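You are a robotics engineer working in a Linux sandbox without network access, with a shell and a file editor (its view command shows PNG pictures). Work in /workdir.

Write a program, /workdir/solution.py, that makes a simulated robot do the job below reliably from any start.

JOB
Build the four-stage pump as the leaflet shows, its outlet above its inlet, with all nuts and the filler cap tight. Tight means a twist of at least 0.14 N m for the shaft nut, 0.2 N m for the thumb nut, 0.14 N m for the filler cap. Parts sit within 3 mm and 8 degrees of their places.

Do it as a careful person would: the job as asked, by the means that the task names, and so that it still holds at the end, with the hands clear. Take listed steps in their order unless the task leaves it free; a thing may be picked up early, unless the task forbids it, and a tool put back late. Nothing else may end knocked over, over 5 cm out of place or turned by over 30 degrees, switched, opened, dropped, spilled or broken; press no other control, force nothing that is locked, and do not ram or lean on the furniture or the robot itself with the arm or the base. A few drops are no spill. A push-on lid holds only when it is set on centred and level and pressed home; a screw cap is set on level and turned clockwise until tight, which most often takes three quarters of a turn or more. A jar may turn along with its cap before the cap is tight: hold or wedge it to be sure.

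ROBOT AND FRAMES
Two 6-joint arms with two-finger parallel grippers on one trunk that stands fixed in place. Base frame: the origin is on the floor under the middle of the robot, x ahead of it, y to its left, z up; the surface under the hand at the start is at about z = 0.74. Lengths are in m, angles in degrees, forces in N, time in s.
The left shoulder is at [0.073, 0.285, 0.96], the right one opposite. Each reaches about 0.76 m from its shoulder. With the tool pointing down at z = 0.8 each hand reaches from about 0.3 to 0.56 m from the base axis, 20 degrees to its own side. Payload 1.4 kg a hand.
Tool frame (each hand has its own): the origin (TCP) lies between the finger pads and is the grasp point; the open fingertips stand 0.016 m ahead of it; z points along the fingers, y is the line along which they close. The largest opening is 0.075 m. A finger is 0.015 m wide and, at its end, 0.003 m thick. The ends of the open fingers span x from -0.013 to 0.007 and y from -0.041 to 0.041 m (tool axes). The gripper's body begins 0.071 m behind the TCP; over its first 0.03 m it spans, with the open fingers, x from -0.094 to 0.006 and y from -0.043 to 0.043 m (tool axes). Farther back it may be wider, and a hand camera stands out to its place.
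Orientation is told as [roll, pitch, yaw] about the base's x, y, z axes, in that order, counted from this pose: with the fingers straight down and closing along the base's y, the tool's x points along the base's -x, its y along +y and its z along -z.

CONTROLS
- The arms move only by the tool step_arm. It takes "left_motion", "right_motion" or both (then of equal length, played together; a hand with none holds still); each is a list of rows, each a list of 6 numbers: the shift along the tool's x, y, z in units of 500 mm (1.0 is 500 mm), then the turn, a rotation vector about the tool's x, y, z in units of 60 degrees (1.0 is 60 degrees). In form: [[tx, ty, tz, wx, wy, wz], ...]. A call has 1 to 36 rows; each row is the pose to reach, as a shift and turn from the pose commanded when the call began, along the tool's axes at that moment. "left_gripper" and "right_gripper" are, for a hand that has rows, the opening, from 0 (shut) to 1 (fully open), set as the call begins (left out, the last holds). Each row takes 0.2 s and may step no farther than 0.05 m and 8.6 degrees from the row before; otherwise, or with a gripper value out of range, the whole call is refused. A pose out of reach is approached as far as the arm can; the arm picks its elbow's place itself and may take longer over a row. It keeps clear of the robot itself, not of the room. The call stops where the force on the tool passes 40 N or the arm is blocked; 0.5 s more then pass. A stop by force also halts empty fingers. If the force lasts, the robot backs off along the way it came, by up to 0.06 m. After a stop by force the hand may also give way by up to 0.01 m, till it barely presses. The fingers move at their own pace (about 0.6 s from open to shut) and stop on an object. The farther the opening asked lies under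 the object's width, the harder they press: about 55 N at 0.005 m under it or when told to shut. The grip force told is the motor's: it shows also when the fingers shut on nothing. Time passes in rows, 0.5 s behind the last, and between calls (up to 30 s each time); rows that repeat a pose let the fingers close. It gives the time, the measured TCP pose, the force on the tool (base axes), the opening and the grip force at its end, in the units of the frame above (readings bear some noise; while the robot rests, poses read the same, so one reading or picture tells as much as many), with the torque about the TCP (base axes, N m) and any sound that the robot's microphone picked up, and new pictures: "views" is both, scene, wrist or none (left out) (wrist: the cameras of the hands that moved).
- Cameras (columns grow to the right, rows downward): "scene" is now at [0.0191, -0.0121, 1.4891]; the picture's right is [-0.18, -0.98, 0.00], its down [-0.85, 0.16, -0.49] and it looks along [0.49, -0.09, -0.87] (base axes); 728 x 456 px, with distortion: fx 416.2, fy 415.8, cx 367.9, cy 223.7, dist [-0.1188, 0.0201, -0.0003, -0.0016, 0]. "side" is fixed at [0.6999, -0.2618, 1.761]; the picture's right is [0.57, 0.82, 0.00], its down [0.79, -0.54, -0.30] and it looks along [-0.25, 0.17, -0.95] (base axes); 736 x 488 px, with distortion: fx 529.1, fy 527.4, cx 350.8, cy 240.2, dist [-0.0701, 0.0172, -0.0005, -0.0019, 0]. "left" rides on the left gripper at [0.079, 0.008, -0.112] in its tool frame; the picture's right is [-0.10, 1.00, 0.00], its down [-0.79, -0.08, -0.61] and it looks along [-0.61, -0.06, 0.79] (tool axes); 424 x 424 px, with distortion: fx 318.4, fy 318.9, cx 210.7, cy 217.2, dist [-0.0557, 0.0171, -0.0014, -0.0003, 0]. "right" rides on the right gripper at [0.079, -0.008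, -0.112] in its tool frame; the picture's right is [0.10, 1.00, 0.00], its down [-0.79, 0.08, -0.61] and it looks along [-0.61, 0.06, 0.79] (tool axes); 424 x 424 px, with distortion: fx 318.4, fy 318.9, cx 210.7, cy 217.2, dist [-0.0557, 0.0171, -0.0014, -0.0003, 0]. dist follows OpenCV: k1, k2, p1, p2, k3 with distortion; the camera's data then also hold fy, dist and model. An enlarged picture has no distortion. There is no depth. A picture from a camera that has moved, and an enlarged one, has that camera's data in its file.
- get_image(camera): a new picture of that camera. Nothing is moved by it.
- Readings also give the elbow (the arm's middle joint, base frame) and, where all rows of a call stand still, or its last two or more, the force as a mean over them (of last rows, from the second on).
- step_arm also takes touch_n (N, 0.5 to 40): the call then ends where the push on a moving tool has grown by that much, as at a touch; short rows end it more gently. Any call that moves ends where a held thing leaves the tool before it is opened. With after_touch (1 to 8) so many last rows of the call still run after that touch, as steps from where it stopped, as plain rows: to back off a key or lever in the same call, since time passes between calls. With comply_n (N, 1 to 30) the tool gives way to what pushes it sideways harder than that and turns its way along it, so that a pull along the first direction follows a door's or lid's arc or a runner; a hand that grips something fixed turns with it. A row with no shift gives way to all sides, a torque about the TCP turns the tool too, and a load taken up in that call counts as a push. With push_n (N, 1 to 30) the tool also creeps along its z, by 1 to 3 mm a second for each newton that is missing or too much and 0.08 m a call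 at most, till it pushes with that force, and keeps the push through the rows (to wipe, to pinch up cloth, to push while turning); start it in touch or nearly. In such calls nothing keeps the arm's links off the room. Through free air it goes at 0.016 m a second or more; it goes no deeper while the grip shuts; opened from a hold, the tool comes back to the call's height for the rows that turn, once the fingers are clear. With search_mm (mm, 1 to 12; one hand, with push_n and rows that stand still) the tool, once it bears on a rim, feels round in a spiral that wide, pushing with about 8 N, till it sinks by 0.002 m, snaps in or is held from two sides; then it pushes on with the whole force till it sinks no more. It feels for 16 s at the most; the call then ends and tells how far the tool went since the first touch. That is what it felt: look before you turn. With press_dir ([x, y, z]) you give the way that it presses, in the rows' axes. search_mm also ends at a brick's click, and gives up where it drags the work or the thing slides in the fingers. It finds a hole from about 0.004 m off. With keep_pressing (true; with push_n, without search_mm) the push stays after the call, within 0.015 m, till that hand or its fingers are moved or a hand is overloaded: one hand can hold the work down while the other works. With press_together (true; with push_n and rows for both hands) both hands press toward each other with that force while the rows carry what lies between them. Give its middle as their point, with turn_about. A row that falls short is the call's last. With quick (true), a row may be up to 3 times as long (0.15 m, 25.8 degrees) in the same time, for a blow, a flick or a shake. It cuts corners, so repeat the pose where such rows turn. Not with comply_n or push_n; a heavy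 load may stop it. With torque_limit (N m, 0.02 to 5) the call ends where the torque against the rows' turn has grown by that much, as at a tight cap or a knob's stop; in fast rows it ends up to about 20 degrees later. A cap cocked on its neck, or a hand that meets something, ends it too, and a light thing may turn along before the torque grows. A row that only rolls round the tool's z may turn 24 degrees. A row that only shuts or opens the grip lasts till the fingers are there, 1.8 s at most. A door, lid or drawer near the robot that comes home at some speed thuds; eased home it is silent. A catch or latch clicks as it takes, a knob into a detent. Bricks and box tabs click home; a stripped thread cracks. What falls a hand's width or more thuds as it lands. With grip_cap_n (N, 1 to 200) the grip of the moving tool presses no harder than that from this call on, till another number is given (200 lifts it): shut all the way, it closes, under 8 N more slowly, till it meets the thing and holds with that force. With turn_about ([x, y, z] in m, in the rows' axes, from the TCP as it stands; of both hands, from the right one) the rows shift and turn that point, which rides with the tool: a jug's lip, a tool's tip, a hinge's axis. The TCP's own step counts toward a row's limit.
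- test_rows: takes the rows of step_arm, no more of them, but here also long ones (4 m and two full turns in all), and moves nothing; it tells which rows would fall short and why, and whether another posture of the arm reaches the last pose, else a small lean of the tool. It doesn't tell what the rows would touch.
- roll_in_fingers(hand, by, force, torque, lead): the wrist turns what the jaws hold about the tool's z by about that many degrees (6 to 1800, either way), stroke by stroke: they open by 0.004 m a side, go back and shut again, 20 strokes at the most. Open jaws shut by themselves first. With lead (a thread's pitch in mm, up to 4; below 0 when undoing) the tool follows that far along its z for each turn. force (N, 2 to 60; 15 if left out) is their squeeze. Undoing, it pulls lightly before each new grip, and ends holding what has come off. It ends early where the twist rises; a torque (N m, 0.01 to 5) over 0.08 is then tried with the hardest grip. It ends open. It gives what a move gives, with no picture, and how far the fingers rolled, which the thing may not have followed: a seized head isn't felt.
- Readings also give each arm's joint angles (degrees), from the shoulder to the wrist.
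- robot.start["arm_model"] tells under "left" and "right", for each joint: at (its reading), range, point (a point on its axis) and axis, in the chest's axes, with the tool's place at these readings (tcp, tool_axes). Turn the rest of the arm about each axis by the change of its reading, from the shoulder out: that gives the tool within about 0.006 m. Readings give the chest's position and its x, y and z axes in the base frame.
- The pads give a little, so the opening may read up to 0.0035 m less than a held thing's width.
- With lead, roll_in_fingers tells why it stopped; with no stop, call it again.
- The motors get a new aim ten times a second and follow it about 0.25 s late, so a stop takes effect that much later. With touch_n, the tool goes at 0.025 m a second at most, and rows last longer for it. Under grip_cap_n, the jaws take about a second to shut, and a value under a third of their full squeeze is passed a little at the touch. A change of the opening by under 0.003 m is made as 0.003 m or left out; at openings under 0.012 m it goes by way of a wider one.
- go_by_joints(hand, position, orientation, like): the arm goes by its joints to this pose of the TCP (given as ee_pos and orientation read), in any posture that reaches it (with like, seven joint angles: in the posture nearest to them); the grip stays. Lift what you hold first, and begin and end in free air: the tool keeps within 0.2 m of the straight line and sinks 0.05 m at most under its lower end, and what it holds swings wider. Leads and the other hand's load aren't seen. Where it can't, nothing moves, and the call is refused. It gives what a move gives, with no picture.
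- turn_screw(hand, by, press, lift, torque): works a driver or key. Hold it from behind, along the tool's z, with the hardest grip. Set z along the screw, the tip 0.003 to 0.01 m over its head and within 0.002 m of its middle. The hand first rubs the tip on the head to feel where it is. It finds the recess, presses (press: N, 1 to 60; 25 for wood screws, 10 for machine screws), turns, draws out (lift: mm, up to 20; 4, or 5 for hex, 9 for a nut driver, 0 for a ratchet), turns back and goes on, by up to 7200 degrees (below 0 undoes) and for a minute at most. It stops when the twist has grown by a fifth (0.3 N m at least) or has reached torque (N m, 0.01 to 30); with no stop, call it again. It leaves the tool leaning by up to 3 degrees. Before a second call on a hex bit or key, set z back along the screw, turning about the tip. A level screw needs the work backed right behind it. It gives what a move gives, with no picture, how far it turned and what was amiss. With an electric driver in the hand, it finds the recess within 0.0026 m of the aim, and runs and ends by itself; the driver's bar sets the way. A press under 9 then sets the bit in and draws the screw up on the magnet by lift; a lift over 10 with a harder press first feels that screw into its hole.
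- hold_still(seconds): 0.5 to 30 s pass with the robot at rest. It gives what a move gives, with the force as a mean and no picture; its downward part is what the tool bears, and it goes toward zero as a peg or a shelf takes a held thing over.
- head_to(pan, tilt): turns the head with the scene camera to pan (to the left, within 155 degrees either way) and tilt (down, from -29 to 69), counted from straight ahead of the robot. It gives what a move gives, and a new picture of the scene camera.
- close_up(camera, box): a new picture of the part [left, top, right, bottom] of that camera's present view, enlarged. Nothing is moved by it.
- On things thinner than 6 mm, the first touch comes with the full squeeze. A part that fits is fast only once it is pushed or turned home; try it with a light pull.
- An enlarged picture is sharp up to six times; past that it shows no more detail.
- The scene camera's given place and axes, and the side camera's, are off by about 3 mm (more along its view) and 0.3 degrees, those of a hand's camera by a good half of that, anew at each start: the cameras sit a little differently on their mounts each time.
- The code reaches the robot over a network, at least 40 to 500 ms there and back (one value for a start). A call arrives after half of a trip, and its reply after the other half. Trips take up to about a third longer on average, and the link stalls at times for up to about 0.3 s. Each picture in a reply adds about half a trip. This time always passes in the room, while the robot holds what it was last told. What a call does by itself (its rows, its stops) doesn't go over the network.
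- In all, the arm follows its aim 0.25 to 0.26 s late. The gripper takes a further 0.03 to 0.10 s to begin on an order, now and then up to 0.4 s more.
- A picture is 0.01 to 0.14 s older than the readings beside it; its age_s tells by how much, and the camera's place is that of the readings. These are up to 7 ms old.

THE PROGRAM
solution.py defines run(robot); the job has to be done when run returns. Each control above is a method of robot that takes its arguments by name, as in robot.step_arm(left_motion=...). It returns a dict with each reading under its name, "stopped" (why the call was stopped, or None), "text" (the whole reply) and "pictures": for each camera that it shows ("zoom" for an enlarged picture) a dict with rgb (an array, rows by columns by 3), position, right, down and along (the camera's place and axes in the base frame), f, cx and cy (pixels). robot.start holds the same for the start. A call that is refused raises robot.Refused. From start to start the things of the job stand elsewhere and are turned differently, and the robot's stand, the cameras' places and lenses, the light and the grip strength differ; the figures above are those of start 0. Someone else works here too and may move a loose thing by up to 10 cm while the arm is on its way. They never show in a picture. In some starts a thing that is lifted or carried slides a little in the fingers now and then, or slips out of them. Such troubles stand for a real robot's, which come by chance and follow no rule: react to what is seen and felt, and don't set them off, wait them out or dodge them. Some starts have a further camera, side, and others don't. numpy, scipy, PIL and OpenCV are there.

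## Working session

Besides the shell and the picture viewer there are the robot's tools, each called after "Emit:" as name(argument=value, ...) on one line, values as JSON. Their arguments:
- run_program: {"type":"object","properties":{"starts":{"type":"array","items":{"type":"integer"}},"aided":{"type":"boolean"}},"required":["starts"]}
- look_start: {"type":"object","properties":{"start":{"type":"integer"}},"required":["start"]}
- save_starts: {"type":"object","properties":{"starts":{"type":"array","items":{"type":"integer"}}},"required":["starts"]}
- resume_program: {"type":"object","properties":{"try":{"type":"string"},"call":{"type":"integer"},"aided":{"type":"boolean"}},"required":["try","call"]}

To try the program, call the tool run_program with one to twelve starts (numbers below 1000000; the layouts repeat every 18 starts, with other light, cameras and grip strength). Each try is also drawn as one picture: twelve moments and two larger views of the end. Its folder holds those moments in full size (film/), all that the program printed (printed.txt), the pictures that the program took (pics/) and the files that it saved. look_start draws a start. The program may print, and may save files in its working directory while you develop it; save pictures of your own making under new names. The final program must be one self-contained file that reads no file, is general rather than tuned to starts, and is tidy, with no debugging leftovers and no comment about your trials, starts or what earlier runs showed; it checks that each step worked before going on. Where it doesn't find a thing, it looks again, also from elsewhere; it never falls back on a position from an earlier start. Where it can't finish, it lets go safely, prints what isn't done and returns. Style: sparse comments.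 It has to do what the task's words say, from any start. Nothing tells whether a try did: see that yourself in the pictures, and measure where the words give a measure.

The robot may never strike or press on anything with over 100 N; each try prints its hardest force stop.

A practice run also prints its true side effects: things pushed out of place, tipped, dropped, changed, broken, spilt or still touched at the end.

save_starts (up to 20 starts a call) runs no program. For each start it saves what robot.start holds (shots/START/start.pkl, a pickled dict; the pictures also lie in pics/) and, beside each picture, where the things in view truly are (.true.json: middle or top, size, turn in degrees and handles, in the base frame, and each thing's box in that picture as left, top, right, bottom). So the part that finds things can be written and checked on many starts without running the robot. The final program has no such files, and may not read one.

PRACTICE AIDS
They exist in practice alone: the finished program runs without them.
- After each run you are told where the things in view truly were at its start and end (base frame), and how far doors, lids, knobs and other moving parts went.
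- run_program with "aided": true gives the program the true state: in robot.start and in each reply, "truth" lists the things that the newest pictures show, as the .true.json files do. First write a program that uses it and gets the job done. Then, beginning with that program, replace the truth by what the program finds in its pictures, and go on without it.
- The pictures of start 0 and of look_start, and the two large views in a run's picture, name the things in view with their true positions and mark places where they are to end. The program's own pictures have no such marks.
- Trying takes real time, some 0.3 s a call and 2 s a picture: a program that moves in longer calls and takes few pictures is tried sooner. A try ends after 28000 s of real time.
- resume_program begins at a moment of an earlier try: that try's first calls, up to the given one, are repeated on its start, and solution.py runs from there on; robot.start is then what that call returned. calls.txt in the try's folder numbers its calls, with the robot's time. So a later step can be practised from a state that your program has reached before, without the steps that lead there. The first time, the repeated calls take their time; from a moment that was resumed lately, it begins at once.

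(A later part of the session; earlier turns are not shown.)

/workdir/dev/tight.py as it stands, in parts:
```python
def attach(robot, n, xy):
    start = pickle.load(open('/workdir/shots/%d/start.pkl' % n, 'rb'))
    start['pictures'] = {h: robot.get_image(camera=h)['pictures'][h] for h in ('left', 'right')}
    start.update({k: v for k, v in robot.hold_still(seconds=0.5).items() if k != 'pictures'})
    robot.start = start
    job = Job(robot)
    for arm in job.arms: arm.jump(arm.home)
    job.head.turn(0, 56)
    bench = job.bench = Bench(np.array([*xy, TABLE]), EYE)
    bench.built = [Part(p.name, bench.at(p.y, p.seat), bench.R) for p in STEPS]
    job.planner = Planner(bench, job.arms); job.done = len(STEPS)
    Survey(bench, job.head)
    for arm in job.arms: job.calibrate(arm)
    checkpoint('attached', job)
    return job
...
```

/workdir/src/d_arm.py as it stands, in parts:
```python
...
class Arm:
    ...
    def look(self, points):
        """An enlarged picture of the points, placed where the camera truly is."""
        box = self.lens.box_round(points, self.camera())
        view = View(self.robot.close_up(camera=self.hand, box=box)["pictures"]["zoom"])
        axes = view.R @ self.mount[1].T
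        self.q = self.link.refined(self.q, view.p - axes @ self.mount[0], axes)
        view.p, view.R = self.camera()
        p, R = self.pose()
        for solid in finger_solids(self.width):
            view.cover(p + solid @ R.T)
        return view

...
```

Emit:
run_program(starts=[368,377,386,395,369,353,354,355,356,357,358,361])

```text
start 368: the program ran to its end; ended at 2986 s after 1799 calls; force stops 0; side effects: none; picture: runs/050_start368/film.png
truly, at the start (base frame, m): shaft seal middle [0.527, -0.122, 0.749], turned -93.0 degrees; impeller middle [0.685, -0.139, 0.746], turned 148.0 degrees; shaft sleeve middle [0.523, -0.175, 0.75], turned -93.0 degrees; diffuser middle [0.659, 0.218, 0.754], turned -31.0 degrees; impeller middle [0.618, -0.243, 0.746], turned -174.0 degrees; shaft sleeve middle [0.52, -0.228, 0.75], turned -93.0 degrees; diffuser middle [0.429, 0.116, 0.754], turned -5.0 degrees; impeller middle [0.481, -0.027, 0.746], turned 123.0 degrees; shaft sleeve middle [0.517, -0.281, 0.75], turned -93.0 degrees; diffuser middle [0.573, 0.336, 0.754], turned -47.0 degrees; impeller middle [0.737, -0.278, 0.746], turned -41.0 degrees; diffuser middle [0.712, 0.402, 0.754], turned -122.0 degrees; outlet head middle [0.459, 0.295, 0.76], turned -73.0 degrees; rod collar middle [0.472, -0.119, 0.748], turned -93.0 degrees; rod collar middle [0.469, -0.172, 0.748], turned -93.0 degrees; shaft nut middle [0.514, -0.334, 0.751], turned -93.0 degrees
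truly, at the end (base frame, m): shaft seal middle [0.59, 0.05, 0.791], turned -45.0 degrees; impeller middle [0.59, 0.05, 0.875], turned -156.0 degrees; shaft sleeve middle [0.59, 0.05, 0.863], turned -95.0 degrees; diffuser middle [0.59, 0.051, 0.854], turned -37.0 degrees; impeller middle [0.59, 0.05, 0.827], turned -93.0 degrees; shaft sleeve middle [0.59, 0.05, 0.839], turned -93.0 degrees; diffuser middle [0.59, 0.05, 0.806], turned 16.0 degrees; impeller middle [0.59, 0.05, 0.803], turned 148.0 degrees; shaft sleeve middle [0.59, 0.05, 0.815], turned -93.0 degrees; diffuser middle [0.59, 0.051, 0.83], turned -54.0 degrees; impeller middle [0.59, 0.05, 0.851], turned -33.0 degrees; diffuser middle [0.59, 0.051, 0.878], turned -133.0 degrees; outlet head middle [0.582, 0.051, 0.908], turned -93.0 degrees; rod collar middle [0.592, 0.1, 0.916], turned -69.0 degrees; rod collar middle [0.588, 0.0, 0.916], turned -94.0 degrees; thumb nut middle [0.592, 0.1, 0.927], turned 17.0 degrees
stands True
17 right z 181.4 base 0.07 0:2/3 2:24/6 5:24/6 8:18/9 11:-2/12 15:-10/15 18:-4/18 20:22/18 23:42/21 25:42/24
16 left z 181.8 base 0.05 0:-18/3 2:10/6 4:24/6 7:26/9 10:26/9 13:26/9 16:36/9 19:29/12 22:30/12 25:22/12
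18 left z 181.5 base 0.05 0:-18/3 3:-12/3 6:3/3 8:25/6 10:26/6 12:40/6 16:32/5 19:42/8 22:56/8 26:18/11

calls 1799 clock 2986 real 4203 cpu 98

start 377: the program ran to its end; ended at 2828 s after 1658 calls; force stops 0; side effects: none; picture: runs/050_start377/film.png
truly, at the start (base frame, m): shaft seal middle [0.493, -0.044, 0.749], turned -97.0 degrees; impeller middle [0.686, 0.242, 0.746], turned 64.0 degrees; shaft sleeve middle [0.487, -0.096, 0.75], turned -97.0 degrees; diffuser middle [0.568, 0.287, 0.754], turned -155.0 degrees; impeller middle [0.623, -0.256, 0.746], turned -103.0 degrees; shaft sleeve middle [0.481, -0.149, 0.75], turned -97.0 degrees; diffuser middle [0.457, 0.368, 0.754], turned 43.0 degrees; impeller middle [0.611, -0.135, 0.746], turned 1.0 degrees; shaft sleeve middle [0.475, -0.202, 0.75], turned -97.0 degrees; diffuser middle [0.585, 0.414, 0.754], turned -35.0 degrees; impeller middle [0.757, -0.169, 0.746], turned 155.0 degrees; diffuser middle [0.653, -0.042, 0.754], turned -178.0 degrees; outlet head middle [0.416, 0.101, 0.76], turned -31.0 degrees; rod collar middle [0.439, -0.037, 0.748], turned -97.0 degrees; rod collar middle [0.433, -0.09, 0.748], turned -97.0 degrees; shaft nut middle [0.468, -0.254, 0.751], turned -97.0 degrees
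truly, at the end (base frame, m): shaft seal middle [0.59, 0.1, 0.791], turned -63.0 degrees; impeller middle [0.59, 0.1, 0.851], turned 85.0 degrees; shaft sleeve middle [0.59, 0.1, 0.815], turned -50.0 degrees; diffuser middle [0.591, 0.1, 0.83], turned -157.0 degrees; impeller middle [0.59, 0.1, 0.827], turned -34.0 degrees; shaft sleeve middle [0.59, 0.1, 0.839], turned -65.0 degrees; diffuser middle [0.59, 0.1, 0.806], turned 28.0 degrees; impeller middle [0.59, 0.1, 0.803], turned 28.0 degrees; shaft sleeve middle [0.59, 0.1, 0.863], turned -61.0 degrees; diffuser middle [0.59, 0.1, 0.854], turned -46.0 degrees; impeller middle [0.59, 0.1, 0.875], turned 143.0 degrees; diffuser middle [0.591, 0.1, 0.878], turned -145.0 degrees; outlet head middle [0.582, 0.1, 0.908], turned -92.0 degrees; rod collar middle [0.592, 0.15, 0.916], turned -70.0 degrees; rod collar middle [0.589, 0.05, 0.916], turned -65.0 degrees; shaft nut middle [0.59, 0.1, 0.888], turned -155.0 degrees
stands True
17 left z 181.5 base 0.05 0:-1/3 1:42/3 2:48/6 6:48/9 9:38/12 12:36/15 16:24/15 20:30/18 23:22/21 26:26/24
16 left z 180.7 base 0.02 -0:-4/3 2:10/3 5:15/6 8:27/9 10:29/12 12:44/14 14:46/17 17:44/21 21:42/24 24:31/25
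18 left z 181.4 base 0.04 -0:4/-0 0:61/3 2:73/6 6:57/6 9:55/9 12:44/10 16:34/13 20:27/13 23:16/16 25:42/17

calls 1658 clock 2828 real 3410 cpu 89

start 386: the program ran to its end; ended at 2587 s after 1659 calls; force stops 0; side effects: none; picture: runs/050_start386/film.png
truly, at the start (base frame, m): shaft seal middle [0.527, -0.122, 0.749], turned -93.0 degrees; impeller middle [0.685, -0.139, 0.746], turned 148.0 degrees; shaft sleeve middle [0.523, -0.175, 0.75], turned -93.0 degrees; diffuser middle [0.659, 0.218, 0.754], turned -31.0 degrees; impeller middle [0.618, -0.243, 0.746], turned -174.0 degrees; shaft sleeve middle [0.52, -0.228, 0.75], turned -93.0 degrees; diffuser middle [0.429, 0.116, 0.754], turned -5.0 degrees; impeller middle [0.481, -0.027, 0.746], turned 123.0 degrees; shaft sleeve middle [0.517, -0.281, 0.75], turned -93.0 degrees; diffuser middle [0.573, 0.336, 0.754], turned -47.0 degrees; impeller middle [0.737, -0.278, 0.746], turned -41.0 degrees; diffuser middle [0.712, 0.402, 0.754], turned -122.0 degrees; outlet head middle [0.459, 0.295, 0.76], turned -73.0 degrees; rod collar middle [0.472, -0.119, 0.748], turned -93.0 degrees; rod collar middle [0.469, -0.172, 0.748], turned -93.0 degrees; shaft nut middle [0.514, -0.334, 0.751], turned -93.0 degrees
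truly, at the end (base frame, m): shaft seal middle [0.59, 0.05, 0.791], turned -56.0 degrees; impeller middle [0.59, 0.05, 0.875], turned -157.0 degrees; shaft sleeve middle [0.59, 0.05, 0.863], turned -94.0 degrees; diffuser middle [0.59, 0.051, 0.854], turned -41.0 degrees; impeller middle [0.59, 0.05, 0.827], turned -96.0 degrees; shaft sleeve middle [0.59, 0.05, 0.815], turned -98.0 degrees; diffuser middle [0.59, 0.05, 0.806], turned 18.0 degrees; impeller middle [0.59, 0.05, 0.803], turned 147.0 degrees; shaft sleeve middle [0.59, 0.05, 0.839], turned -90.0 degrees; diffuser middle [0.59, 0.051, 0.83], turned -50.0 degrees; impeller middle [0.59, 0.05, 0.851], turned -35.0 degrees; diffuser middle [0.59, 0.051, 0.878], turned -134.0 degrees; outlet head middle [0.582, 0.05, 0.908], turned -93.0 degrees; rod collar middle [0.592, 0.1, 0.916], turned -61.0 degrees; rod collar middle [0.588, -0.001, 0.916], turned -94.0 degrees; shaft nut middle [0.59, 0.05, 0.888], turned -134.0 degrees
stands True
17 right z 181.5 base 0.05 0:2/-0 1:43/3 4:52/3 8:30/6 11:34/9 14:17/12 18:19/15 20:31/18 22:41/18 24:58/18
16 left z 181.3 base 0.02 0:2/-0 2:16/-0 5:34/3 7:55/6 9:44/6 12:42/9 15:45/12 18:36/12 21:32/12 24:38/16
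18 left z 181.1 base 0.05 0:-2/3 2:27/6 6:22/9 8:35/12 10:51/15 11:74/18 15:63/21 18:58/24 22:49/23 25:34/24

calls 1659 clock 2587 real 3529 cpu 80

start 395: the program ran to its end; ended at 2631 s after 1549 calls; force stops 0; side effects: none; picture: runs/050_start395/film.png
truly, at the start (base frame, m): shaft seal middle [0.493, -0.044, 0.749], turned -97.0 degrees; impeller middle [0.686, 0.242, 0.746], turned 64.0 degrees; shaft sleeve middle [0.487, -0.096, 0.75], turned -97.0 degrees; diffuser middle [0.568, 0.287, 0.754], turned -155.0 degrees; impeller middle [0.623, -0.256, 0.746], turned -103.0 degrees; shaft sleeve middle [0.481, -0.149, 0.75], turned -97.0 degrees; diffuser middle [0.457, 0.368, 0.754], turned 43.0 degrees; impeller middle [0.611, -0.135, 0.746], turned 1.0 degrees; shaft sleeve middle [0.475, -0.202, 0.75], turned -97.0 degrees; diffuser middle [0.585, 0.414, 0.754], turned -35.0 degrees; impeller middle [0.757, -0.169, 0.746], turned 155.0 degrees; diffuser middle [0.653, -0.042, 0.754], turned -178.0 degrees; outlet head middle [0.416, 0.101, 0.76], turned -31.0 degrees; rod collar middle [0.439, -0.037, 0.748], turned -97.0 degrees; rod collar middle [0.433, -0.09, 0.748], turned -97.0 degrees; shaft nut middle [0.468, -0.254, 0.751], turned -97.0 degrees
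truly, at the end (base frame, m): shaft seal middle [0.59, 0.1, 0.791], turned -63.0 degrees; impeller middle [0.59, 0.1, 0.851], turned 85.0 degrees; shaft sleeve middle [0.59, 0.1, 0.815], turned -63.0 degrees; diffuser middle [0.59, 0.1, 0.83], turned -155.0 degrees; impeller middle [0.59, 0.1, 0.827], turned -34.0 degrees; shaft sleeve middle [0.59, 0.1, 0.839], turned -65.0 degrees; diffuser middle [0.59, 0.1, 0.806], turned 32.0 degrees; impeller middle [0.59, 0.1, 0.803], turned 28.0 degrees; shaft sleeve middle [0.59, 0.1, 0.863], turned -62.0 degrees; diffuser middle [0.59, 0.1, 0.854], turned -50.0 degrees; impeller middle [0.59, 0.1, 0.875], turned 143.0 degrees; diffuser middle [0.59, 0.1, 0.878], turned -146.0 degrees; outlet head middle [0.582, 0.1, 0.908], turned -93.0 degrees; rod collar middle [0.592, 0.15, 0.916], turned -63.0 degrees; rod collar middle [0.588, 0.05, 0.916], turned -64.0 degrees; shaft nut middle [0.59, 0.1, 0.888], turned -119.0 degrees
stands True
17 left z 180.2 base 0.03 0:11/3 1:29/3 4:27/3 8:19/3 11:7/6 14:13/6 16:24/9 19:42/12 21:39/15 24:41/15
16 left z 180.3 base 0.03 0:1/-0 2:25/3 4:37/6 6:44/9 10:37/12 12:29/15 16:30/18 19:26/18 23:22/21 27:9/24
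18 left z 181.4 base 0.04 1:4/3 1:53/6 2:68/5 5:55/8 9:44/11 12:43/15 16:37/18 20:23/18 23:6/21 26:13/21

calls 1549 clock 2631 real 3189 cpu 76

start 369: the program ran to its end; ended at 2410 s after 1565 calls; force stops 0; side effects: none; picture: runs/050_start369/film.png
truly, at the start (base frame, m): shaft seal middle [0.481, -0.108, 0.749], turned -82.0 degrees; impeller middle [0.629, -0.137, 0.746], turned -109.0 degrees; shaft sleeve middle [0.489, -0.16, 0.75], turned -82.0 degrees; diffuser middle [0.494, 0.224, 0.754], turned -47.0 degrees; impeller middle [0.425, 0.001, 0.746], turned 96.0 degrees; shaft sleeve middle [0.496, -0.212, 0.75], turned -82.0 degrees; diffuser middle [0.656, 0.222, 0.754], turned -166.0 degrees; impeller middle [0.656, 0.049, 0.746], turned 123.0 degrees; shaft sleeve middle [0.504, -0.265, 0.75], turned -82.0 degrees; diffuser middle [0.387, 0.09, 0.754], turned 119.0 degrees; impeller middle [0.663, -0.252, 0.746], turned -63.0 degrees; diffuser middle [0.761, 0.316, 0.754], turned 72.0 degrees; outlet head middle [0.491, 0.356, 0.76], turned 63.0 degrees; rod collar middle [0.427, -0.115, 0.748], turned -82.0 degrees; rod collar middle [0.434, -0.168, 0.748], turned -82.0 degrees; shaft nut middle [0.512, -0.317, 0.751], turned -82.0 degrees
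truly, at the end (base frame, m): shaft seal middle [0.54, 0.049, 0.791], turned -41.0 degrees; impeller middle [0.54, 0.05, 0.851], turned -155.0 degrees; shaft sleeve middle [0.54, 0.05, 0.815], turned -53.0 degrees; diffuser middle [0.54, 0.05, 0.806], turned -38.0 degrees; impeller middle [0.54, 0.05, 0.803], turned 148.0 degrees; shaft sleeve middle [0.54, 0.05, 0.863], turned -82.0 degrees; diffuser middle [0.54, 0.05, 0.854], turned -163.0 degrees; impeller middle [0.54, 0.05, 0.875], turned -157.0 degrees; shaft sleeve middle [0.54, 0.05, 0.839], turned -81.0 degrees; diffuser middle [0.539, 0.05, 0.83], turned 143.0 degrees; impeller middle [0.54, 0.05, 0.827], turned 26.0 degrees; diffuser middle [0.54, 0.05, 0.878], turned 71.0 degrees; outlet head middle [0.532, 0.05, 0.908], turned -92.0 degrees; rod collar middle [0.542, 0.1, 0.916], turned -45.0 degrees; rod collar middle [0.539, 0.0, 0.916], turned -92.0 degrees; shaft nut middle [0.54, 0.05, 0.888], turned -115.0 degrees
Setback with the impeller: the impeller is not where it was.
Setback with the impeller: the impeller has slid in the fingers.
stands True
17 left z 180.1 base 0.03 0:-5/0 2:18/3 5:20/3 7:34/3 9:54/6 12:60/9 15:48/12 19:42/12 22:33/12 25:29/15
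16 left z 180.4 base 0.06 0:1/3 2:21/3 4:27/3 8:19/3 11:14/3 14:18/4 16:37/4 18:44/3 20:57/3 24:56/3
18 left z 180.9 base 0.04 0:0/-1 2:33/-3 4:49/-4 6:63/-4 8:77/-2 11:59/-3 15:46/-4 18:38/-4 22:35/-2 25:33/-3
214 the impeller is not where it was | 535 the impeller has slid in the fingers
calls 1565 clock 2410 real 3260 cpu 87

start 353: the program ran to its end; ended at 2308 s after 1490 calls; force stops 0; side effects: none; picture: runs/050_start353/film.png
truly, at the start (base frame, m): shaft seal middle [0.372, -0.155, 0.749], turned -82.0 degrees; impeller middle [0.499, -0.178, 0.746], turned 47.0 degrees; shaft sleeve middle [0.379, -0.208, 0.75], turned -82.0 degrees; diffuser middle [0.467, 0.156, 0.754], turned -7.0 degrees; impeller middle [0.505, -0.286, 0.746], turned 95.0 degrees; shaft sleeve middle [0.387, -0.26, 0.75], turned -82.0 degrees; diffuser middle [0.361, 0.298, 0.754], turned 60.0 degrees; impeller middle [0.572, 0.135, 0.746], turned 63.0 degrees; shaft sleeve middle [0.394, -0.313, 0.75], turned -82.0 degrees; diffuser middle [0.518, 0.244, 0.754], turned -83.0 degrees; impeller middle [0.578, -0.173, 0.746], turned 99.0 degrees; diffuser middle [0.529, 0.356, 0.754], turned 144.0 degrees; outlet head middle [0.338, 0.07, 0.76], turned -134.0 degrees; rod collar middle [0.318, -0.162, 0.748], turned -82.0 degrees; rod collar middle [0.325, -0.215, 0.748], turned -82.0 degrees; shaft nut middle [0.401, -0.365, 0.751], turned -82.0 degrees
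truly, at the end (base frame, m): shaft seal middle [0.49, 0.0, 0.791], turned -104.0 degrees; impeller middle [0.49, 0.0, 0.851], turned 85.0 degrees; shaft sleeve middle [0.49, 0.0, 0.839], turned -94.0 degrees; diffuser middle [0.49, 0.0, 0.806], turned 8.0 degrees; impeller middle [0.49, 0.0, 0.803], turned 149.0 degrees; shaft sleeve middle [0.49, 0.0, 0.815], turned -92.0 degrees; diffuser middle [0.49, 0.0, 0.878], turned 3.0 degrees; impeller middle [0.49, 0.0, 0.827], turned 87.0 degrees; shaft sleeve middle [0.49, 0.0, 0.863], turned -84.0 degrees; diffuser middle [0.49, 0.0, 0.854], turned -90.0 degrees; impeller middle [0.49, 0.0, 0.875], turned 83.0 degrees; diffuser middle [0.489, 0.0, 0.83], turned 143.0 degrees; outlet head middle [0.482, 0.0, 0.908], turned -92.0 degrees; rod collar middle [0.492, 0.05, 0.916], turned -30.0 degrees; rod collar middle [0.489, -0.05, 0.916], turned -110.0 degrees; shaft nut middle [0.49, 0.0, 0.888], turned -108.0 degrees
stands True
17 right z 181.3 base 0.05 0:-2/0 2:35/0 5:21/0 8:14/0 10:25/0 13:31/2 15:45/1 18:66/1 21:58/1 25:41/1
16 left z 180.7 base 0.03 1:-4/0 2:16/0 4:30/0 6:46/0 8:55/1 12:50/1 15:49/1 19:32/1 23:24/1 26:24/1
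18 left z 180.7 base 0.02 0:0/-1 2:25/-1 5:24/-1 8:12/-1 10:29/-1 13:58/-1 14:72/-1 17:62/-1 20:53/-1 24:38/-1

calls 1490 clock 2308 real 3254 cpu 75

start 354: the program ran to its end; ended at 2864 s after 1455 calls; force stops 0; side effects: none; picture: runs/050_start354/film.png
truly, at the start (base frame, m): shaft seal middle [0.38, -0.075, 0.749], turned -85.0 degrees; impeller middle [0.537, -0.095, 0.746], turned -54.0 degrees; shaft sleeve middle [0.385, -0.128, 0.75], turned -85.0 degrees; diffuser middle [0.616, 0.085, 0.754], turned -124.0 degrees; impeller middle [0.543, -0.252, 0.746], turned 106.0 degrees; shaft sleeve middle [0.389, -0.181, 0.75], turned -85.0 degrees; diffuser middle [0.473, 0.464, 0.754], turned -170.0 degrees; impeller middle [0.694, -0.248, 0.746], turned -121.0 degrees; shaft sleeve middle [0.393, -0.234, 0.75], turned -85.0 degrees; diffuser middle [0.645, 0.362, 0.754], turned -178.0 degrees; impeller middle [0.328, 0.058, 0.746], turned -8.0 degrees; diffuser middle [0.299, 0.363, 0.754], turned -79.0 degrees; outlet head middle [0.416, 0.279, 0.76], turned 167.0 degrees; rod collar middle [0.325, -0.08, 0.748], turned -85.0 degrees; rod collar middle [0.33, -0.133, 0.748], turned -85.0 degrees; shaft nut middle [0.397, -0.287, 0.751], turned -85.0 degrees
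truly, at the end (base frame, m): shaft seal middle [0.49, 0.1, 0.791], turned -44.0 degrees; impeller middle [0.49, 0.1, 0.851], turned -35.0 degrees; shaft sleeve middle [0.49, 0.1, 0.815], turned -33.0 degrees; diffuser middle [0.49, 0.1, 0.878], turned -61.0 degrees; impeller middle [0.49, 0.1, 0.827], turned 87.0 degrees; shaft sleeve middle [0.49, 0.1, 0.839], turned -34.0 degrees; diffuser middle [0.491, 0.1, 0.806], turned 173.0 degrees; impeller middle [0.49, 0.1, 0.875], turned -157.0 degrees; shaft sleeve middle [0.49, 0.1, 0.863], turned -34.0 degrees; diffuser middle [0.491, 0.1, 0.83], turned 174.0 degrees; impeller middle [0.49, 0.1, 0.803], turned -32.0 degrees; diffuser middle [0.491, 0.1, 0.854], turned 168.0 degrees; outlet head middle [0.482, 0.1, 0.908], turned -92.0 degrees; rod collar middle [0.492, 0.15, 0.916], turned -44.0 degrees; rod collar middle [0.489, 0.05, 0.916], turned -35.0 degrees; shaft nut middle [0.49, 0.1, 0.888], turned -125.0 degrees
stands True
17 left z 179.8 base 0.03 0:5/-0 1:44/-0 3:43/-0 6:42/2 10:34/1 13:31/0 17:24/0 20:19/0 22:34/0 25:47/0
16 left z 180.4 base 0.02 0:-2/-0 2:26/-0 5:15/-0 7:28/-0 10:42/0 12:48/0 14:60/0 18:54/0 21:46/0 25:38/0
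18 left z 180.8 base 0.02 0:3/0 1:45/0 3:56/1 6:49/1 9:52/1 13:31/1 17:24/1 19:29/1 21:37/1 23:55/1

calls 1455 clock 2864 real 3425 cpu 103

start 355: the program ran to its end; ended at 2959 s after 1425 calls; force stops 0; side effects: none; picture: runs/050_start355/film.png
truly, at the start (base frame, m): shaft seal middle [0.4, -0.1, 0.749], turned -90.0 degrees; impeller middle [0.658, -0.14, 0.746], turned 11.0 degrees; shaft sleeve middle [0.4, -0.153, 0.75], turned -90.0 degrees; diffuser middle [0.626, 0.016, 0.754], turned 141.0 degrees; impeller middle [0.495, -0.329, 0.746], turned 16.0 degrees; shaft sleeve middle [0.399, -0.206, 0.75], turned -90.0 degrees; diffuser middle [0.6, 0.294, 0.754], turned -113.0 degrees; impeller middle [0.5, -0.105, 0.746], turned -148.0 degrees; shaft sleeve middle [0.399, -0.259, 0.75], turned -90.0 degrees; diffuser middle [0.5, 0.426, 0.754], turned 152.0 degrees; impeller middle [0.559, -0.411, 0.746], turned -104.0 degrees; diffuser middle [0.322, 0.068, 0.754], turned 44.0 degrees; outlet head middle [0.406, 0.253, 0.76], turned -110.0 degrees; rod collar middle [0.345, -0.1, 0.748], turned -90.0 degrees; rod collar middle [0.345, -0.153, 0.748], turned -90.0 degrees; shaft nut middle [0.398, -0.312, 0.751], turned -90.0 degrees
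truly, at the end (base frame, m): shaft seal middle [0.49, 0.05, 0.791], turned -52.0 degrees; impeller middle [0.49, 0.05, 0.827], turned -35.0 degrees; shaft sleeve middle [0.49, 0.05, 0.815], turned -39.0 degrees; diffuser middle [0.49, 0.05, 0.878], turned 105.0 degrees; shaft sleeve middle [0.49, 0.05, 0.863], turned -101.0 degrees; diffuser middle [0.49, 0.05, 0.854], turned -175.0 degrees; impeller middle [0.49, 0.05, 0.875], turned -157.0 degrees; shaft sleeve middle [0.49, 0.05, 0.839], turned -96.0 degrees; diffuser middle [0.49, 0.05, 0.806], turned 135.0 degrees; diffuser middle [0.49, 0.05, 0.83], turned 82.0 degrees; outlet head middle [0.482, 0.05, 0.908], turned -92.0 degrees; rod collar middle [0.492, 0.1, 0.916], turned -50.0 degrees; rod collar middle [0.489, 0.0, 0.916], turned -45.0 degrees; thumb nut middle [0.492, 0.1, 0.927], turned -32.0 degrees; thumb nut middle [0.488, 0.0, 0.927], turned -119.0 degrees; filler cap middle [0.49, 0.05, 0.927], turned -46.0 degrees
stands True
17 left z 179.9 base 0.04 0:-7/-1 1:42/-1 4:42/-1 7:41/-1 10:41/-1 14:20/-1 17:12/-1 20:18/-1 22:31/-1 25:39/-1
16 left z 180.7 base 0.04 0:-6/-0 3:20/-1 5:18/-1 7:32/-1 9:46/-0 12:50/-0 15:36/-0 19:43/-0 22:38/-0 25:28/-0
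18 left z 180.5 base 0.05 0:0/-0 1:31/-0 4:31/-0 8:20/-0 11:13/-0 14:19/-0 16:46/-0 18:46/-0 20:61/-0 23:54/0

calls 1425 clock 2959 real 3204 cpu 88

start 356: the program ran to its end; ended at 1890 s after 1414 calls; force stops 0; side effects: none; picture: runs/050_start356/film.png
truly, at the start (base frame, m): shaft seal middle [0.437, -0.165, 0.749], turned -84.0 degrees; impeller middle [0.404, -0.063, 0.746], turned 7.0 degrees; shaft sleeve middle [0.442, -0.218, 0.75], turned -84.0 degrees; diffuser middle [0.409, 0.282, 0.754], turned -31.0 degrees; impeller middle [0.743, -0.341, 0.746], turned 42.0 degrees; shaft sleeve middle [0.448, -0.27, 0.75], turned -84.0 degrees; diffuser middle [0.6, 0.28, 0.754], turned 115.0 degrees; impeller middle [0.567, -0.273, 0.746], turned 52.0 degrees; shaft sleeve middle [0.453, -0.323, 0.75], turned -84.0 degrees; diffuser middle [0.537, 0.175, 0.754], turned 7.0 degrees; impeller middle [0.723, -0.232, 0.746], turned -19.0 degrees; diffuser middle [0.731, 0.32, 0.754], turned 1.0 degrees; outlet head middle [0.376, 0.136, 0.76], turned -45.0 degrees; rod collar middle [0.382, -0.171, 0.748], turned -84.0 degrees; rod collar middle [0.387, -0.223, 0.748], turned -84.0 degrees; shaft nut middle [0.458, -0.376, 0.751], turned -84.0 degrees
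truly, at the end (base frame, m): shaft seal middle [0.54, 0.0, 0.791], turned -107.0 degrees; impeller middle [0.54, 0.0, 0.803], turned -36.0 degrees; shaft sleeve middle [0.54, 0.0, 0.863], turned -101.0 degrees; diffuser middle [0.424, 0.212, 0.754], turned 36.0 degrees; impeller middle [0.54, 0.0, 0.875], turned 15.0 degrees; shaft sleeve middle [0.54, 0.0, 0.839], turned -110.0 degrees; diffuser middle [0.54, 0.0, 0.83], turned 143.0 degrees; impeller middle [0.54, 0.0, 0.827], turned 20.0 degrees; shaft sleeve middle [0.54, 0.0, 0.815], turned -68.0 degrees; diffuser middle [0.539, 0.0, 0.806], turned 20.0 degrees; impeller middle [0.54, 0.0, 0.851], turned -44.0 degrees; diffuser middle [0.54, -0.001, 0.854], turned -2.0 degrees; outlet head middle [0.376, 0.136, 0.76], turned -45.0 degrees; rod collar middle [0.382, -0.171, 0.748], turned -84.0 degrees; rod collar middle [0.388, -0.223, 0.748], turned -84.0 degrees; shaft nut middle [0.54, 0.0, 0.888], turned -140.0 degrees
Setback with the sleeve: the sleeve is not where it was.
Setback with the diffuser: the diffuser slipped out of the fingers.
Setback with the diffuser: the diffuser is nowhere to be seen.
Setback with the diffuser: the diffuser is nowhere to be seen.
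Setback with the diffuser: the diffuser is nowhere to be seen.
Setback with the diffuser: the diffuser is nowhere to be seen.
Setback with the diffuser: the diffuser is nowhere to be seen.
Setback with the diffuser: the diffuser is nowhere to be seen.
Setback with the diffuser: the diffuser is nowhere to be seen.
Setback with the diffuser: the diffuser is nowhere to be seen.
 2122, in run
    try: main(Proxy(robot))
         ~~~~^^^^^^^^^^^^^^
  File "solution.py", line 2184, in main
    job = Job(robot); job.prepare(); job.build(); job.withdraw(); print('stands', job.stands_true()); checkpoint('end', job)
                                     ~~~~~~~~~^^
  File "solution.py", line 2047, in build
    self.install(place)
    ~~~~~~~~~~~~^^^^^^^
  File "solution.py", line 2042, in install
    raise Trouble(reason)
<run_path>.Trouble: the diffuser is nowhere to be seen

128 the sleeve is not where it was | 306 the diffuser slipped out of the fingers | 880 the diffuser is nowhere to be seen | 954 the diffuser is nowhere to be seen | 1026 the diffuser is nowhere to be seen | 1104 the diffuser is nowhere to be seen | 1187 the diffuser is nowhere to be seen | 1261 the diffuser is nowhere to be seen | 1340 the diffuser is nowhere to be seen | 1414 the diffuser is nowhere to be seen
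calls 1414 clock 1890 real 2068 cpu 267

start 357: the program ran to its end; ended at 2583 s after 1419 calls; force stops 0; side effects: none; picture: runs/050_start357/film.png
truly, at the start (base frame, m): shaft seal middle [0.397, -0.11, 0.749], turned -98.0 degrees; impeller middle [0.619, -0.091, 0.746], turned -81.0 degrees; shaft sleeve middle [0.39, -0.163, 0.75], turned -98.0 degrees; diffuser middle [0.638, 0.387, 0.754], turned -55.0 degrees; impeller middle [0.536, 0.203, 0.746], turned -88.0 degrees; shaft sleeve middle [0.382, -0.215, 0.75], turned -98.0 degrees; diffuser middle [0.347, 0.113, 0.754], turned -4.0 degrees; impeller middle [0.583, -0.298, 0.746], turned -113.0 degrees; shaft sleeve middle [0.375, -0.268, 0.75], turned -98.0 degrees; diffuser middle [0.572, 0.283, 0.754], turned 153.0 degrees; impeller middle [0.607, -0.211, 0.746], turned -12.0 degrees; diffuser middle [0.608, 0.006, 0.754], turned -16.0 degrees; outlet head middle [0.394, 0.245, 0.76], turned 144.0 degrees; rod collar middle [0.342, -0.103, 0.748], turned -98.0 degrees; rod collar middle [0.335, -0.156, 0.748], turned -98.0 degrees; shaft nut middle [0.368, -0.321, 0.751], turned -98.0 degrees
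truly, at the end (base frame, m): shaft seal middle [0.49, 0.05, 0.791], turned -49.0 degrees; impeller middle [0.49, 0.05, 0.851], turned -97.0 degrees; shaft sleeve middle [0.49, 0.05, 0.815], turned -54.0 degrees; diffuser middle [0.491, 0.05, 0.83], turned -66.0 degrees; impeller middle [0.49, 0.05, 0.803], turned -152.0 degrees; shaft sleeve middle [0.49, 0.05, 0.863], turned -106.0 degrees; diffuser middle [0.49, 0.051, 0.854], turned -31.0 degrees; impeller middle [0.49, 0.05, 0.875], turned -97.0 degrees; shaft sleeve middle [0.49, 0.05, 0.839], turned -96.0 degrees; diffuser middle [0.49, 0.05, 0.806], turned 166.0 degrees; impeller middle [0.49, 0.05, 0.827], turned -34.0 degrees; diffuser middle [0.491, 0.05, 0.878], turned -52.0 degrees; outlet head middle [0.482, 0.05, 0.908], turned -92.0 degrees; rod collar middle [0.492, 0.1, 0.916], turned -56.0 degrees; rod collar middle [0.489, 0.0, 0.916], turned -52.0 degrees; shaft nut middle [0.49, 0.05, 0.888], turned -129.0 degrees
stands True
17 left z 179.6 base 0.02 -0:-1/-0 0:42/0 2:79/0 5:54/1 9:47/1 12:43/1 16:41/1 19:35/1 23:36/1 25:31/1
16 left z 180.6 base 0.04 0:-4/1 1:25/1 4:29/1 8:18/3 10:21/2 13:32/2 15:49/2 17:60/2 20:55/2 23:50/2
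18 left z 180.6 base 0.04 0:-2/1 1:30/0 3:52/0 5:84/1

calls 1419 clock 2583 real 3205 cpu 76

start 358: the program ran to its end; ended at 2297 s after 1484 calls; force stops 0; side effects: none; picture: runs/050_start358/film.png
truly, at the start (base frame, m): shaft seal middle [0.382, -0.03, 0.749], turned -81.0 degrees; impeller middle [0.607, -0.016, 0.746], turned 177.0 degrees; shaft sleeve middle [0.39, -0.083, 0.75], turned -81.0 degrees; diffuser middle [0.35, 0.255, 0.754], turned -178.0 degrees; impeller middle [0.659, -0.195, 0.746], turned 52.0 degrees; shaft sleeve middle [0.398, -0.135, 0.75], turned -81.0 degrees; diffuser middle [0.316, 0.096, 0.754], turned -150.0 degrees; impeller middle [0.558, -0.18, 0.746], turned 73.0 degrees; shaft sleeve middle [0.406, -0.188, 0.75], turned -81.0 degrees; diffuser middle [0.596, 0.141, 0.754], turned 77.0 degrees; impeller middle [0.619, -0.109, 0.746], turned 93.0 degrees; diffuser middle [0.58, 0.47, 0.754], turned 68.0 degrees; outlet head middle [0.414, 0.38, 0.76], turned 152.0 degrees; rod collar middle [0.327, -0.039, 0.748], turned -81.0 degrees; rod collar middle [0.335, -0.091, 0.748], turned -81.0 degrees; shaft nut middle [0.414, -0.24, 0.751], turned -81.0 degrees
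truly, at the end (base frame, m): shaft seal middle [0.49, 0.15, 0.791], turned -48.0 degrees; impeller middle [0.49, 0.15, 0.875], turned -157.0 degrees; shaft sleeve middle [0.49, 0.15, 0.815], turned -34.0 degrees; diffuser middle [0.49, 0.149, 0.854], turned 129.0 degrees; impeller middle [0.49, 0.15, 0.851], turned 85.0 degrees; shaft sleeve middle [0.49, 0.15, 0.839], turned -35.0 degrees; diffuser middle [0.49, 0.15, 0.806], turned -102.0 degrees; impeller middle [0.49, 0.15, 0.803], turned 28.0 degrees; shaft sleeve middle [0.49, 0.15, 0.863], turned -33.0 degrees; diffuser middle [0.49, 0.15, 0.878], turned 59.0 degrees; impeller middle [0.49, 0.15, 0.827], turned 86.0 degrees; diffuser middle [0.49, 0.15, 0.83], turned 60.0 degrees; outlet head middle [0.481, 0.15, 0.908], turned -92.0 degrees; rod collar middle [0.492, 0.2, 0.916], turned -33.0 degrees; rod collar middle [0.488, 0.1, 0.916], turned -36.0 degrees; shaft nut middle [0.49, 0.15, 0.888], turned -63.0 degrees
stands True
17 left z 180.7 base 0.04 -0:-7/-3 1:40/-4 4:26/-5 7:25/-5 11:9/-5 14:12/-5 16:27/-4 18:33/-4 21:48/-4 24:48/-4
16 left z 180.8 base 0.02 -0:1/0 1:25/0 3:36/0 6:40/0 9:52/1 12:38/1 16:30/1 19:25/1 22:22/1 26:8/1
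18 left z 180.7 base 0.03 0:4/0 2:18/-0 5:11/0 7:30/-0 9:48/-0 11:57/0 13:68/1 17:62/0 21:57/0 24:45/0

calls 1484 clock 2297 real 2819 cpu 114

start 361: the program ran to its end; ended at 2198 s after 1536 calls; force stops 0; side effects: none; picture: runs/050_start361/film.png
truly, at the start (base frame, m): shaft seal middle [0.391, -0.181, 0.749], turned -85.0 degrees; impeller middle [0.568, -0.205, 0.746], turned -156.0 degrees; shaft sleeve middle [0.396, -0.233, 0.75], turned -85.0 degrees; diffuser middle [0.39, 0.383, 0.754], turned -40.0 degrees; impeller middle [0.604, -0.007, 0.746], turned 23.0 degrees; shaft sleeve middle [0.4, -0.286, 0.75], turned -85.0 degrees; diffuser middle [0.481, 0.247, 0.754], turned -103.0 degrees; impeller middle [0.358, -0.024, 0.746], turned 153.0 degrees; shaft sleeve middle [0.404, -0.339, 0.75], turned -85.0 degrees; diffuser middle [0.601, 0.207, 0.754], turned 73.0 degrees; impeller middle [0.622, -0.303, 0.746], turned 113.0 degrees; diffuser middle [0.541, 0.411, 0.754], turned -68.0 degrees; outlet head middle [0.356, 0.223, 0.76], turned -126.0 degrees; rod collar middle [0.336, -0.185, 0.748], turned -85.0 degrees; rod collar middle [0.341, -0.238, 0.748], turned -85.0 degrees; shaft nut middle [0.409, -0.392, 0.751], turned -85.0 degrees
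truly, at the end (base frame, m): shaft seal middle [0.49, 0.0, 0.791], turned -106.0 degrees; impeller middle [0.49, 0.0, 0.851], turned -156.0 degrees; shaft sleeve middle [0.49, 0.0, 0.839], turned -99.0 degrees; diffuser middle [0.49, 0.0, 0.854], turned -57.0 degrees; impeller middle [0.49, 0.0, 0.875], turned -37.0 degrees; shaft sleeve middle [0.49, 0.0, 0.815], turned -94.0 degrees; diffuser middle [0.489, 0.0, 0.806], turned -90.0 degrees; impeller middle [0.49, 0.0, 0.803], turned -153.0 degrees; shaft sleeve middle [0.49, 0.0, 0.863], turned -81.0 degrees; diffuser middle [0.489, 0.0, 0.83], turned 78.0 degrees; impeller middle [0.49, 0.0, 0.827], turned 85.0 degrees; diffuser middle [0.49, -0.001, 0.878], turned -145.0 degrees; outlet head middle [0.482, 0.0, 0.908], turned -92.0 degrees; rod collar middle [0.492, 0.05, 0.916], turned -35.0 degrees; rod collar middle [0.488, -0.05, 0.916], turned -109.0 degrees; shaft nut middle [0.49, 0.0, 0.888], turned -106.0 degrees
stands True
17 right z 181.3 base 0.06 0:-10/-0 2:15/-0 5:15/-0 8:21/-0 10:23/-0 12:52/-0 15:47/0 18:46/0 21:41/0 24:35/1
16 left z 181.0 base 0.04 -0:6/0 1:29/1 3:45/3 6:39/3 9:36/3 12:32/3 16:29/3 19:25/3 23:14/3 26:9/3
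18 left z 180.8 base 0.05 -0:-2/-0 1:34/0 4:23/0 7:20/0 11:11/0 13:29/0 15:47/0 17:58/0 19:74/0 23:60/0

calls 1536 clock 2198 real 3056 cpu 162
```

```bash
cd /workdir; awk '$1>=285 && $1<=345' runs/050_start356/log.txt | cut -c1-200; awk '$1>=800 && $1<=882' runs/050_start356/log.txt | cut -c1-160 | head -60; python3 - <<'E'
import glob,os,cv2,numpy as np,json
def sheet(d,calls,out,size=420):
    C=[l.split() for l in open(d+'/calls.txt')]
    pics=[c for c in C if c[3] in('close_up','head_to','get_image')]
    P=sorted(glob.glob(d+'/pics/*.png'),key=lambda p:int(os.path.basename(p).split('_')[0])); P=P[len(P)-len(pics):]
    T=[]
    for c,p in zip(pics,P):
        if any(a<=int(c[0])<=b for a,b in calls):
            im=cv2.imread(p); s=size/max(im.shape[:2]); im=cv2.resize(im,None,fx=s,fy=s,interpolation=cv2.INTER_AREA)
            t=np.zeros((size*3//4,size,3),np.uint8); im=im[:size*3//4]; t[:im.shape[0],:im.shape[1]]=im; cv2.putText(t,c[0],(5,20),0,.7,(0,0,255),2); T.append(t)
    T=T[:12]
    while len(T)%3: T.append(T[0]*0)
    cv2.imwrite(out,np.vstack([np.hstack(T[i:i+3]) for i in range(0,len(T),3)]))
sheet('/workdir/runs/050_start356',[(295,325)],'/tmp/a.png')
E
```

```text
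 285   368 lower 109.5 [0.46 1.15 0.7 ]
 286   370 lower 104.1 [0.18 1.41 0.92]
 287   371 go right spare 2.0 5.689501702785493
 289   374 pump 0.72 [ 0.46 -0.93  0.17] [-0.02  0.04 -0.06]
 290   374 on post sleeve 0.74 [ 0.58  0.04 94.24] [ 0.26 -0.17  0.09]
 290   374 CHECKPOINT 6 290
 290   374 go right spare 2.0 23.23501260328293
 293   378 identify [0.86 0.52] 9 None 0.42
 293   378 go left spare 23.9 48.91383504867554
 295   382 sight diffuser 0.72 [-0.25  0.24 -2.08] [ 0.18  0.82 -0.01]
 295   382 plan diffuser left {'cost': 5.731, 'lean': 57.5, 'pick': 0.154, 'place': 0.154, 'lowest': 0.077}
 296   383 go left spare 2.0 9.882474719515214
 298   385 sight diffuser 0.66 [-0.48  1.76 -0.84] [0.34 0.88 0.14]
 304   394 gripped diffuser width 56.0 [ 0.11 -0.08 -1.1 ]
 305   396 go left spare 2.0 11.485912337899208
 306   398    >> step_arm stopped in row 5 (left hand): the held thing left the tool; the commanded pose is now the measured one stopped in row 5 (left hand): the held thing left the tool; the command
 306   398 TROUBLE the diffuser slipped out of the fingers
 306   398 CHECKPOINT t6.0 306
 307   399 go left spare 22.6 47.57838925719261
 312   403 identify [0.43 0.22] 40 None 0.42
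 313   403 identify [0.86 0.53] 9 None 0.42
 313   403 go left spare 2.0 21.284049057364463
 315   408 pump 0.65 [-0.71 -0.65  0.38] [-0.03  0.16 -0.04]
 316   408 on post diffuser 0.16 [-1.7  -1.67 79.33] [ 0.78 -1.    0.12]
 317   408 pump 0.67 [-0.57 -0.73  0.38] [-0.08  0.06 -0.03]
 318   408 on post diffuser 0.19 [ -0.22  -0.42 152.29] [ 1.31 -0.48  0.11]
 318   408 go left spare 2.0 21.510045655965804
 320   414 pump 0.66 [-0.47  0.04  0.82] [-0.01  0.1   0.07]
 321   414 on post diffuser 0.19 [-0.   -0.45 76.81] [ 0.01 -0.08  0.22]
 322   414 pump 0.72 [-0.52  0.03  0.73] [-0.04  0.01  0.01]
 323   414 on post diffuser 0.24 [  0.12   1.06 147.89] [-1.14 -0.5   0.14]
 323   414 go left spare 10.3 35.281811568737034
 326   421 identify [0.43 0.22] 40 None 0.42
 327   421 identify [0.86 0.53] 12 None 0.42
 327   421 go left spare 22.4 47.43084540963173
 329   426 sight diffuser 0.75 [-0.38 -3.14  0.25] [ 0.25  0.33 -0.05]
 329   426 plan diffuser left {'cost': 5.272, 'lean': 57.5, 'pick': -29.846, 'place': 0.154, 'lowest': 0.077}
 330   427 go left spare 2.0 9.882418840160737
 332   429 sight diffuser 0.75 [-0.2   0.38 -0.5 ] [ 0.29  0.52 -0.12]
 340   442 gripped diffuser width 56.0 [ 0.28  0.15 -0.36]
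 341   443 go left spare 0.4 11.496382266283035
 343   448 held diffuser 0.64 [-0.82 -0.08 -0.55] [ 0.09 -2.46 -0.13]
 344   448 pump 0.71 [-0.52  0.62  0.59] [-0.03  0.01  0.03]
 344   448 tilt 2.0
 801  1187 pump 0.64 [ 1.43 -1.6   1.78] [ 0.08  0.02 -0.04]
 803  1189 pump 0.64 [ 1.43 -0.35  1.33] [ 0.12 -0.04 -0.02]
 813  1204 wring shaft nut [0.21 0.21 0.31 0.34 0.41 0.39 0.34 0.25] [ 0.73  0.53 -2.15]
 824  1219 wring shaft nut [0.5  0.32 0.23 0.18 0.43 0.39 0.45 0.33] [ 0.92  0.89 -1.43]
 825  1220 CHECKPOINT 12 825
 825  1220 go right spare 2.0 2.271440281501183
 828  1225 identify [0.43 0.22] 40 None 0.42
 829  1225 identify [0.86 0.53] 8 None 0.42
 831  1225 identify [0.43 0.22] 37 None 0.42
 833  1225 identify [0.43 0.22] 39 None 0.42
 834  1225 identify [0.55 0.1 ] 7 None 0.42
 837  1225 identify [0.55 0.1 ] 7 None 0.42
 839  1225 go left spare 6.1 31.103641735315325
 842  1234 identify [0.55 0.1 ] 10 None 0.42
 842  1234 go left spare 5.4 30.35122250199318
 843  1238 go right spare 2.6 27.57620157837868
 845  1242 go right spare 2.0 26.422456847429277
 846  1246 go left spare 26.1 51.12203812599182
 849  1249 identify [0.47 0.22] 18 None 0.42
 850  1249 identify [0.45 0.19] 12 None 0.42
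 851  1249 identify [0.73 0.18] 8 None 0.42
 852  1249 identify [0.43 0.16] 7 None 0.42
 853  1249 identify [0.55 0.1 ] 7 None 0.42
 853  1249 go left spare 22.6 47.57838925719261
 854  1255 go right spare 12.8 37.7871119081974
 857  1258 identify [0.72 0.09] 8 None 0.42
 858  1258 identify [ 0.71 -0.12] 8 None 0.42
 859  1258 identify [ 0.71 -0.09] 8 None 0.42
 860  1258 identify [ 0.72 -0.05] 8 None 0.42
 860  1258 go right spare 15.9 40.8928864300251
 861  1266 go left spare 23.7 48.678247690200806
 864  1270 identify [0.34 0.09] 15 None 0.42
 865  1270 identify [0.43 0.19] 14 None 0.42
 866  1270 identify [0.55 0.1 ] 8 None 0.42
 867  1270 identify [0.73 0.13] 8 None 0.42
 868  1270 identify [0.73 0.15] 8 None 0.42
 868  1270 go left spare 22.6 47.57838925719261
 869  1277 go right spare 14.6 39.56517806649208
 872  1281 identify [0.45 0.28] 30 None 0.42
 873  1281 identify [0.46 0.24] 10 None 0.42
 874  1281 identify [0.73 0.24] 10 None 0.42
 875  1281 identify [0.32 0.13] 9 None 0.42
 876  1281 identify [ 0.72 -0.06] 8 None 0.42
 877  1281 identify [ 0.72 -0.01] 8 None 0.42
 878  1281 identify [ 0.71 -0.11] 7 None 0.42
 879  1281 identify [ 0.71 -0.09] 7 None 0.42
 879  1281 go right spare 15.9 40.8928864300251
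 880  1288 TROUBLE the diffuser is nowhere to be seen
 880  1288 CHECKPOINT t12.0 880
```

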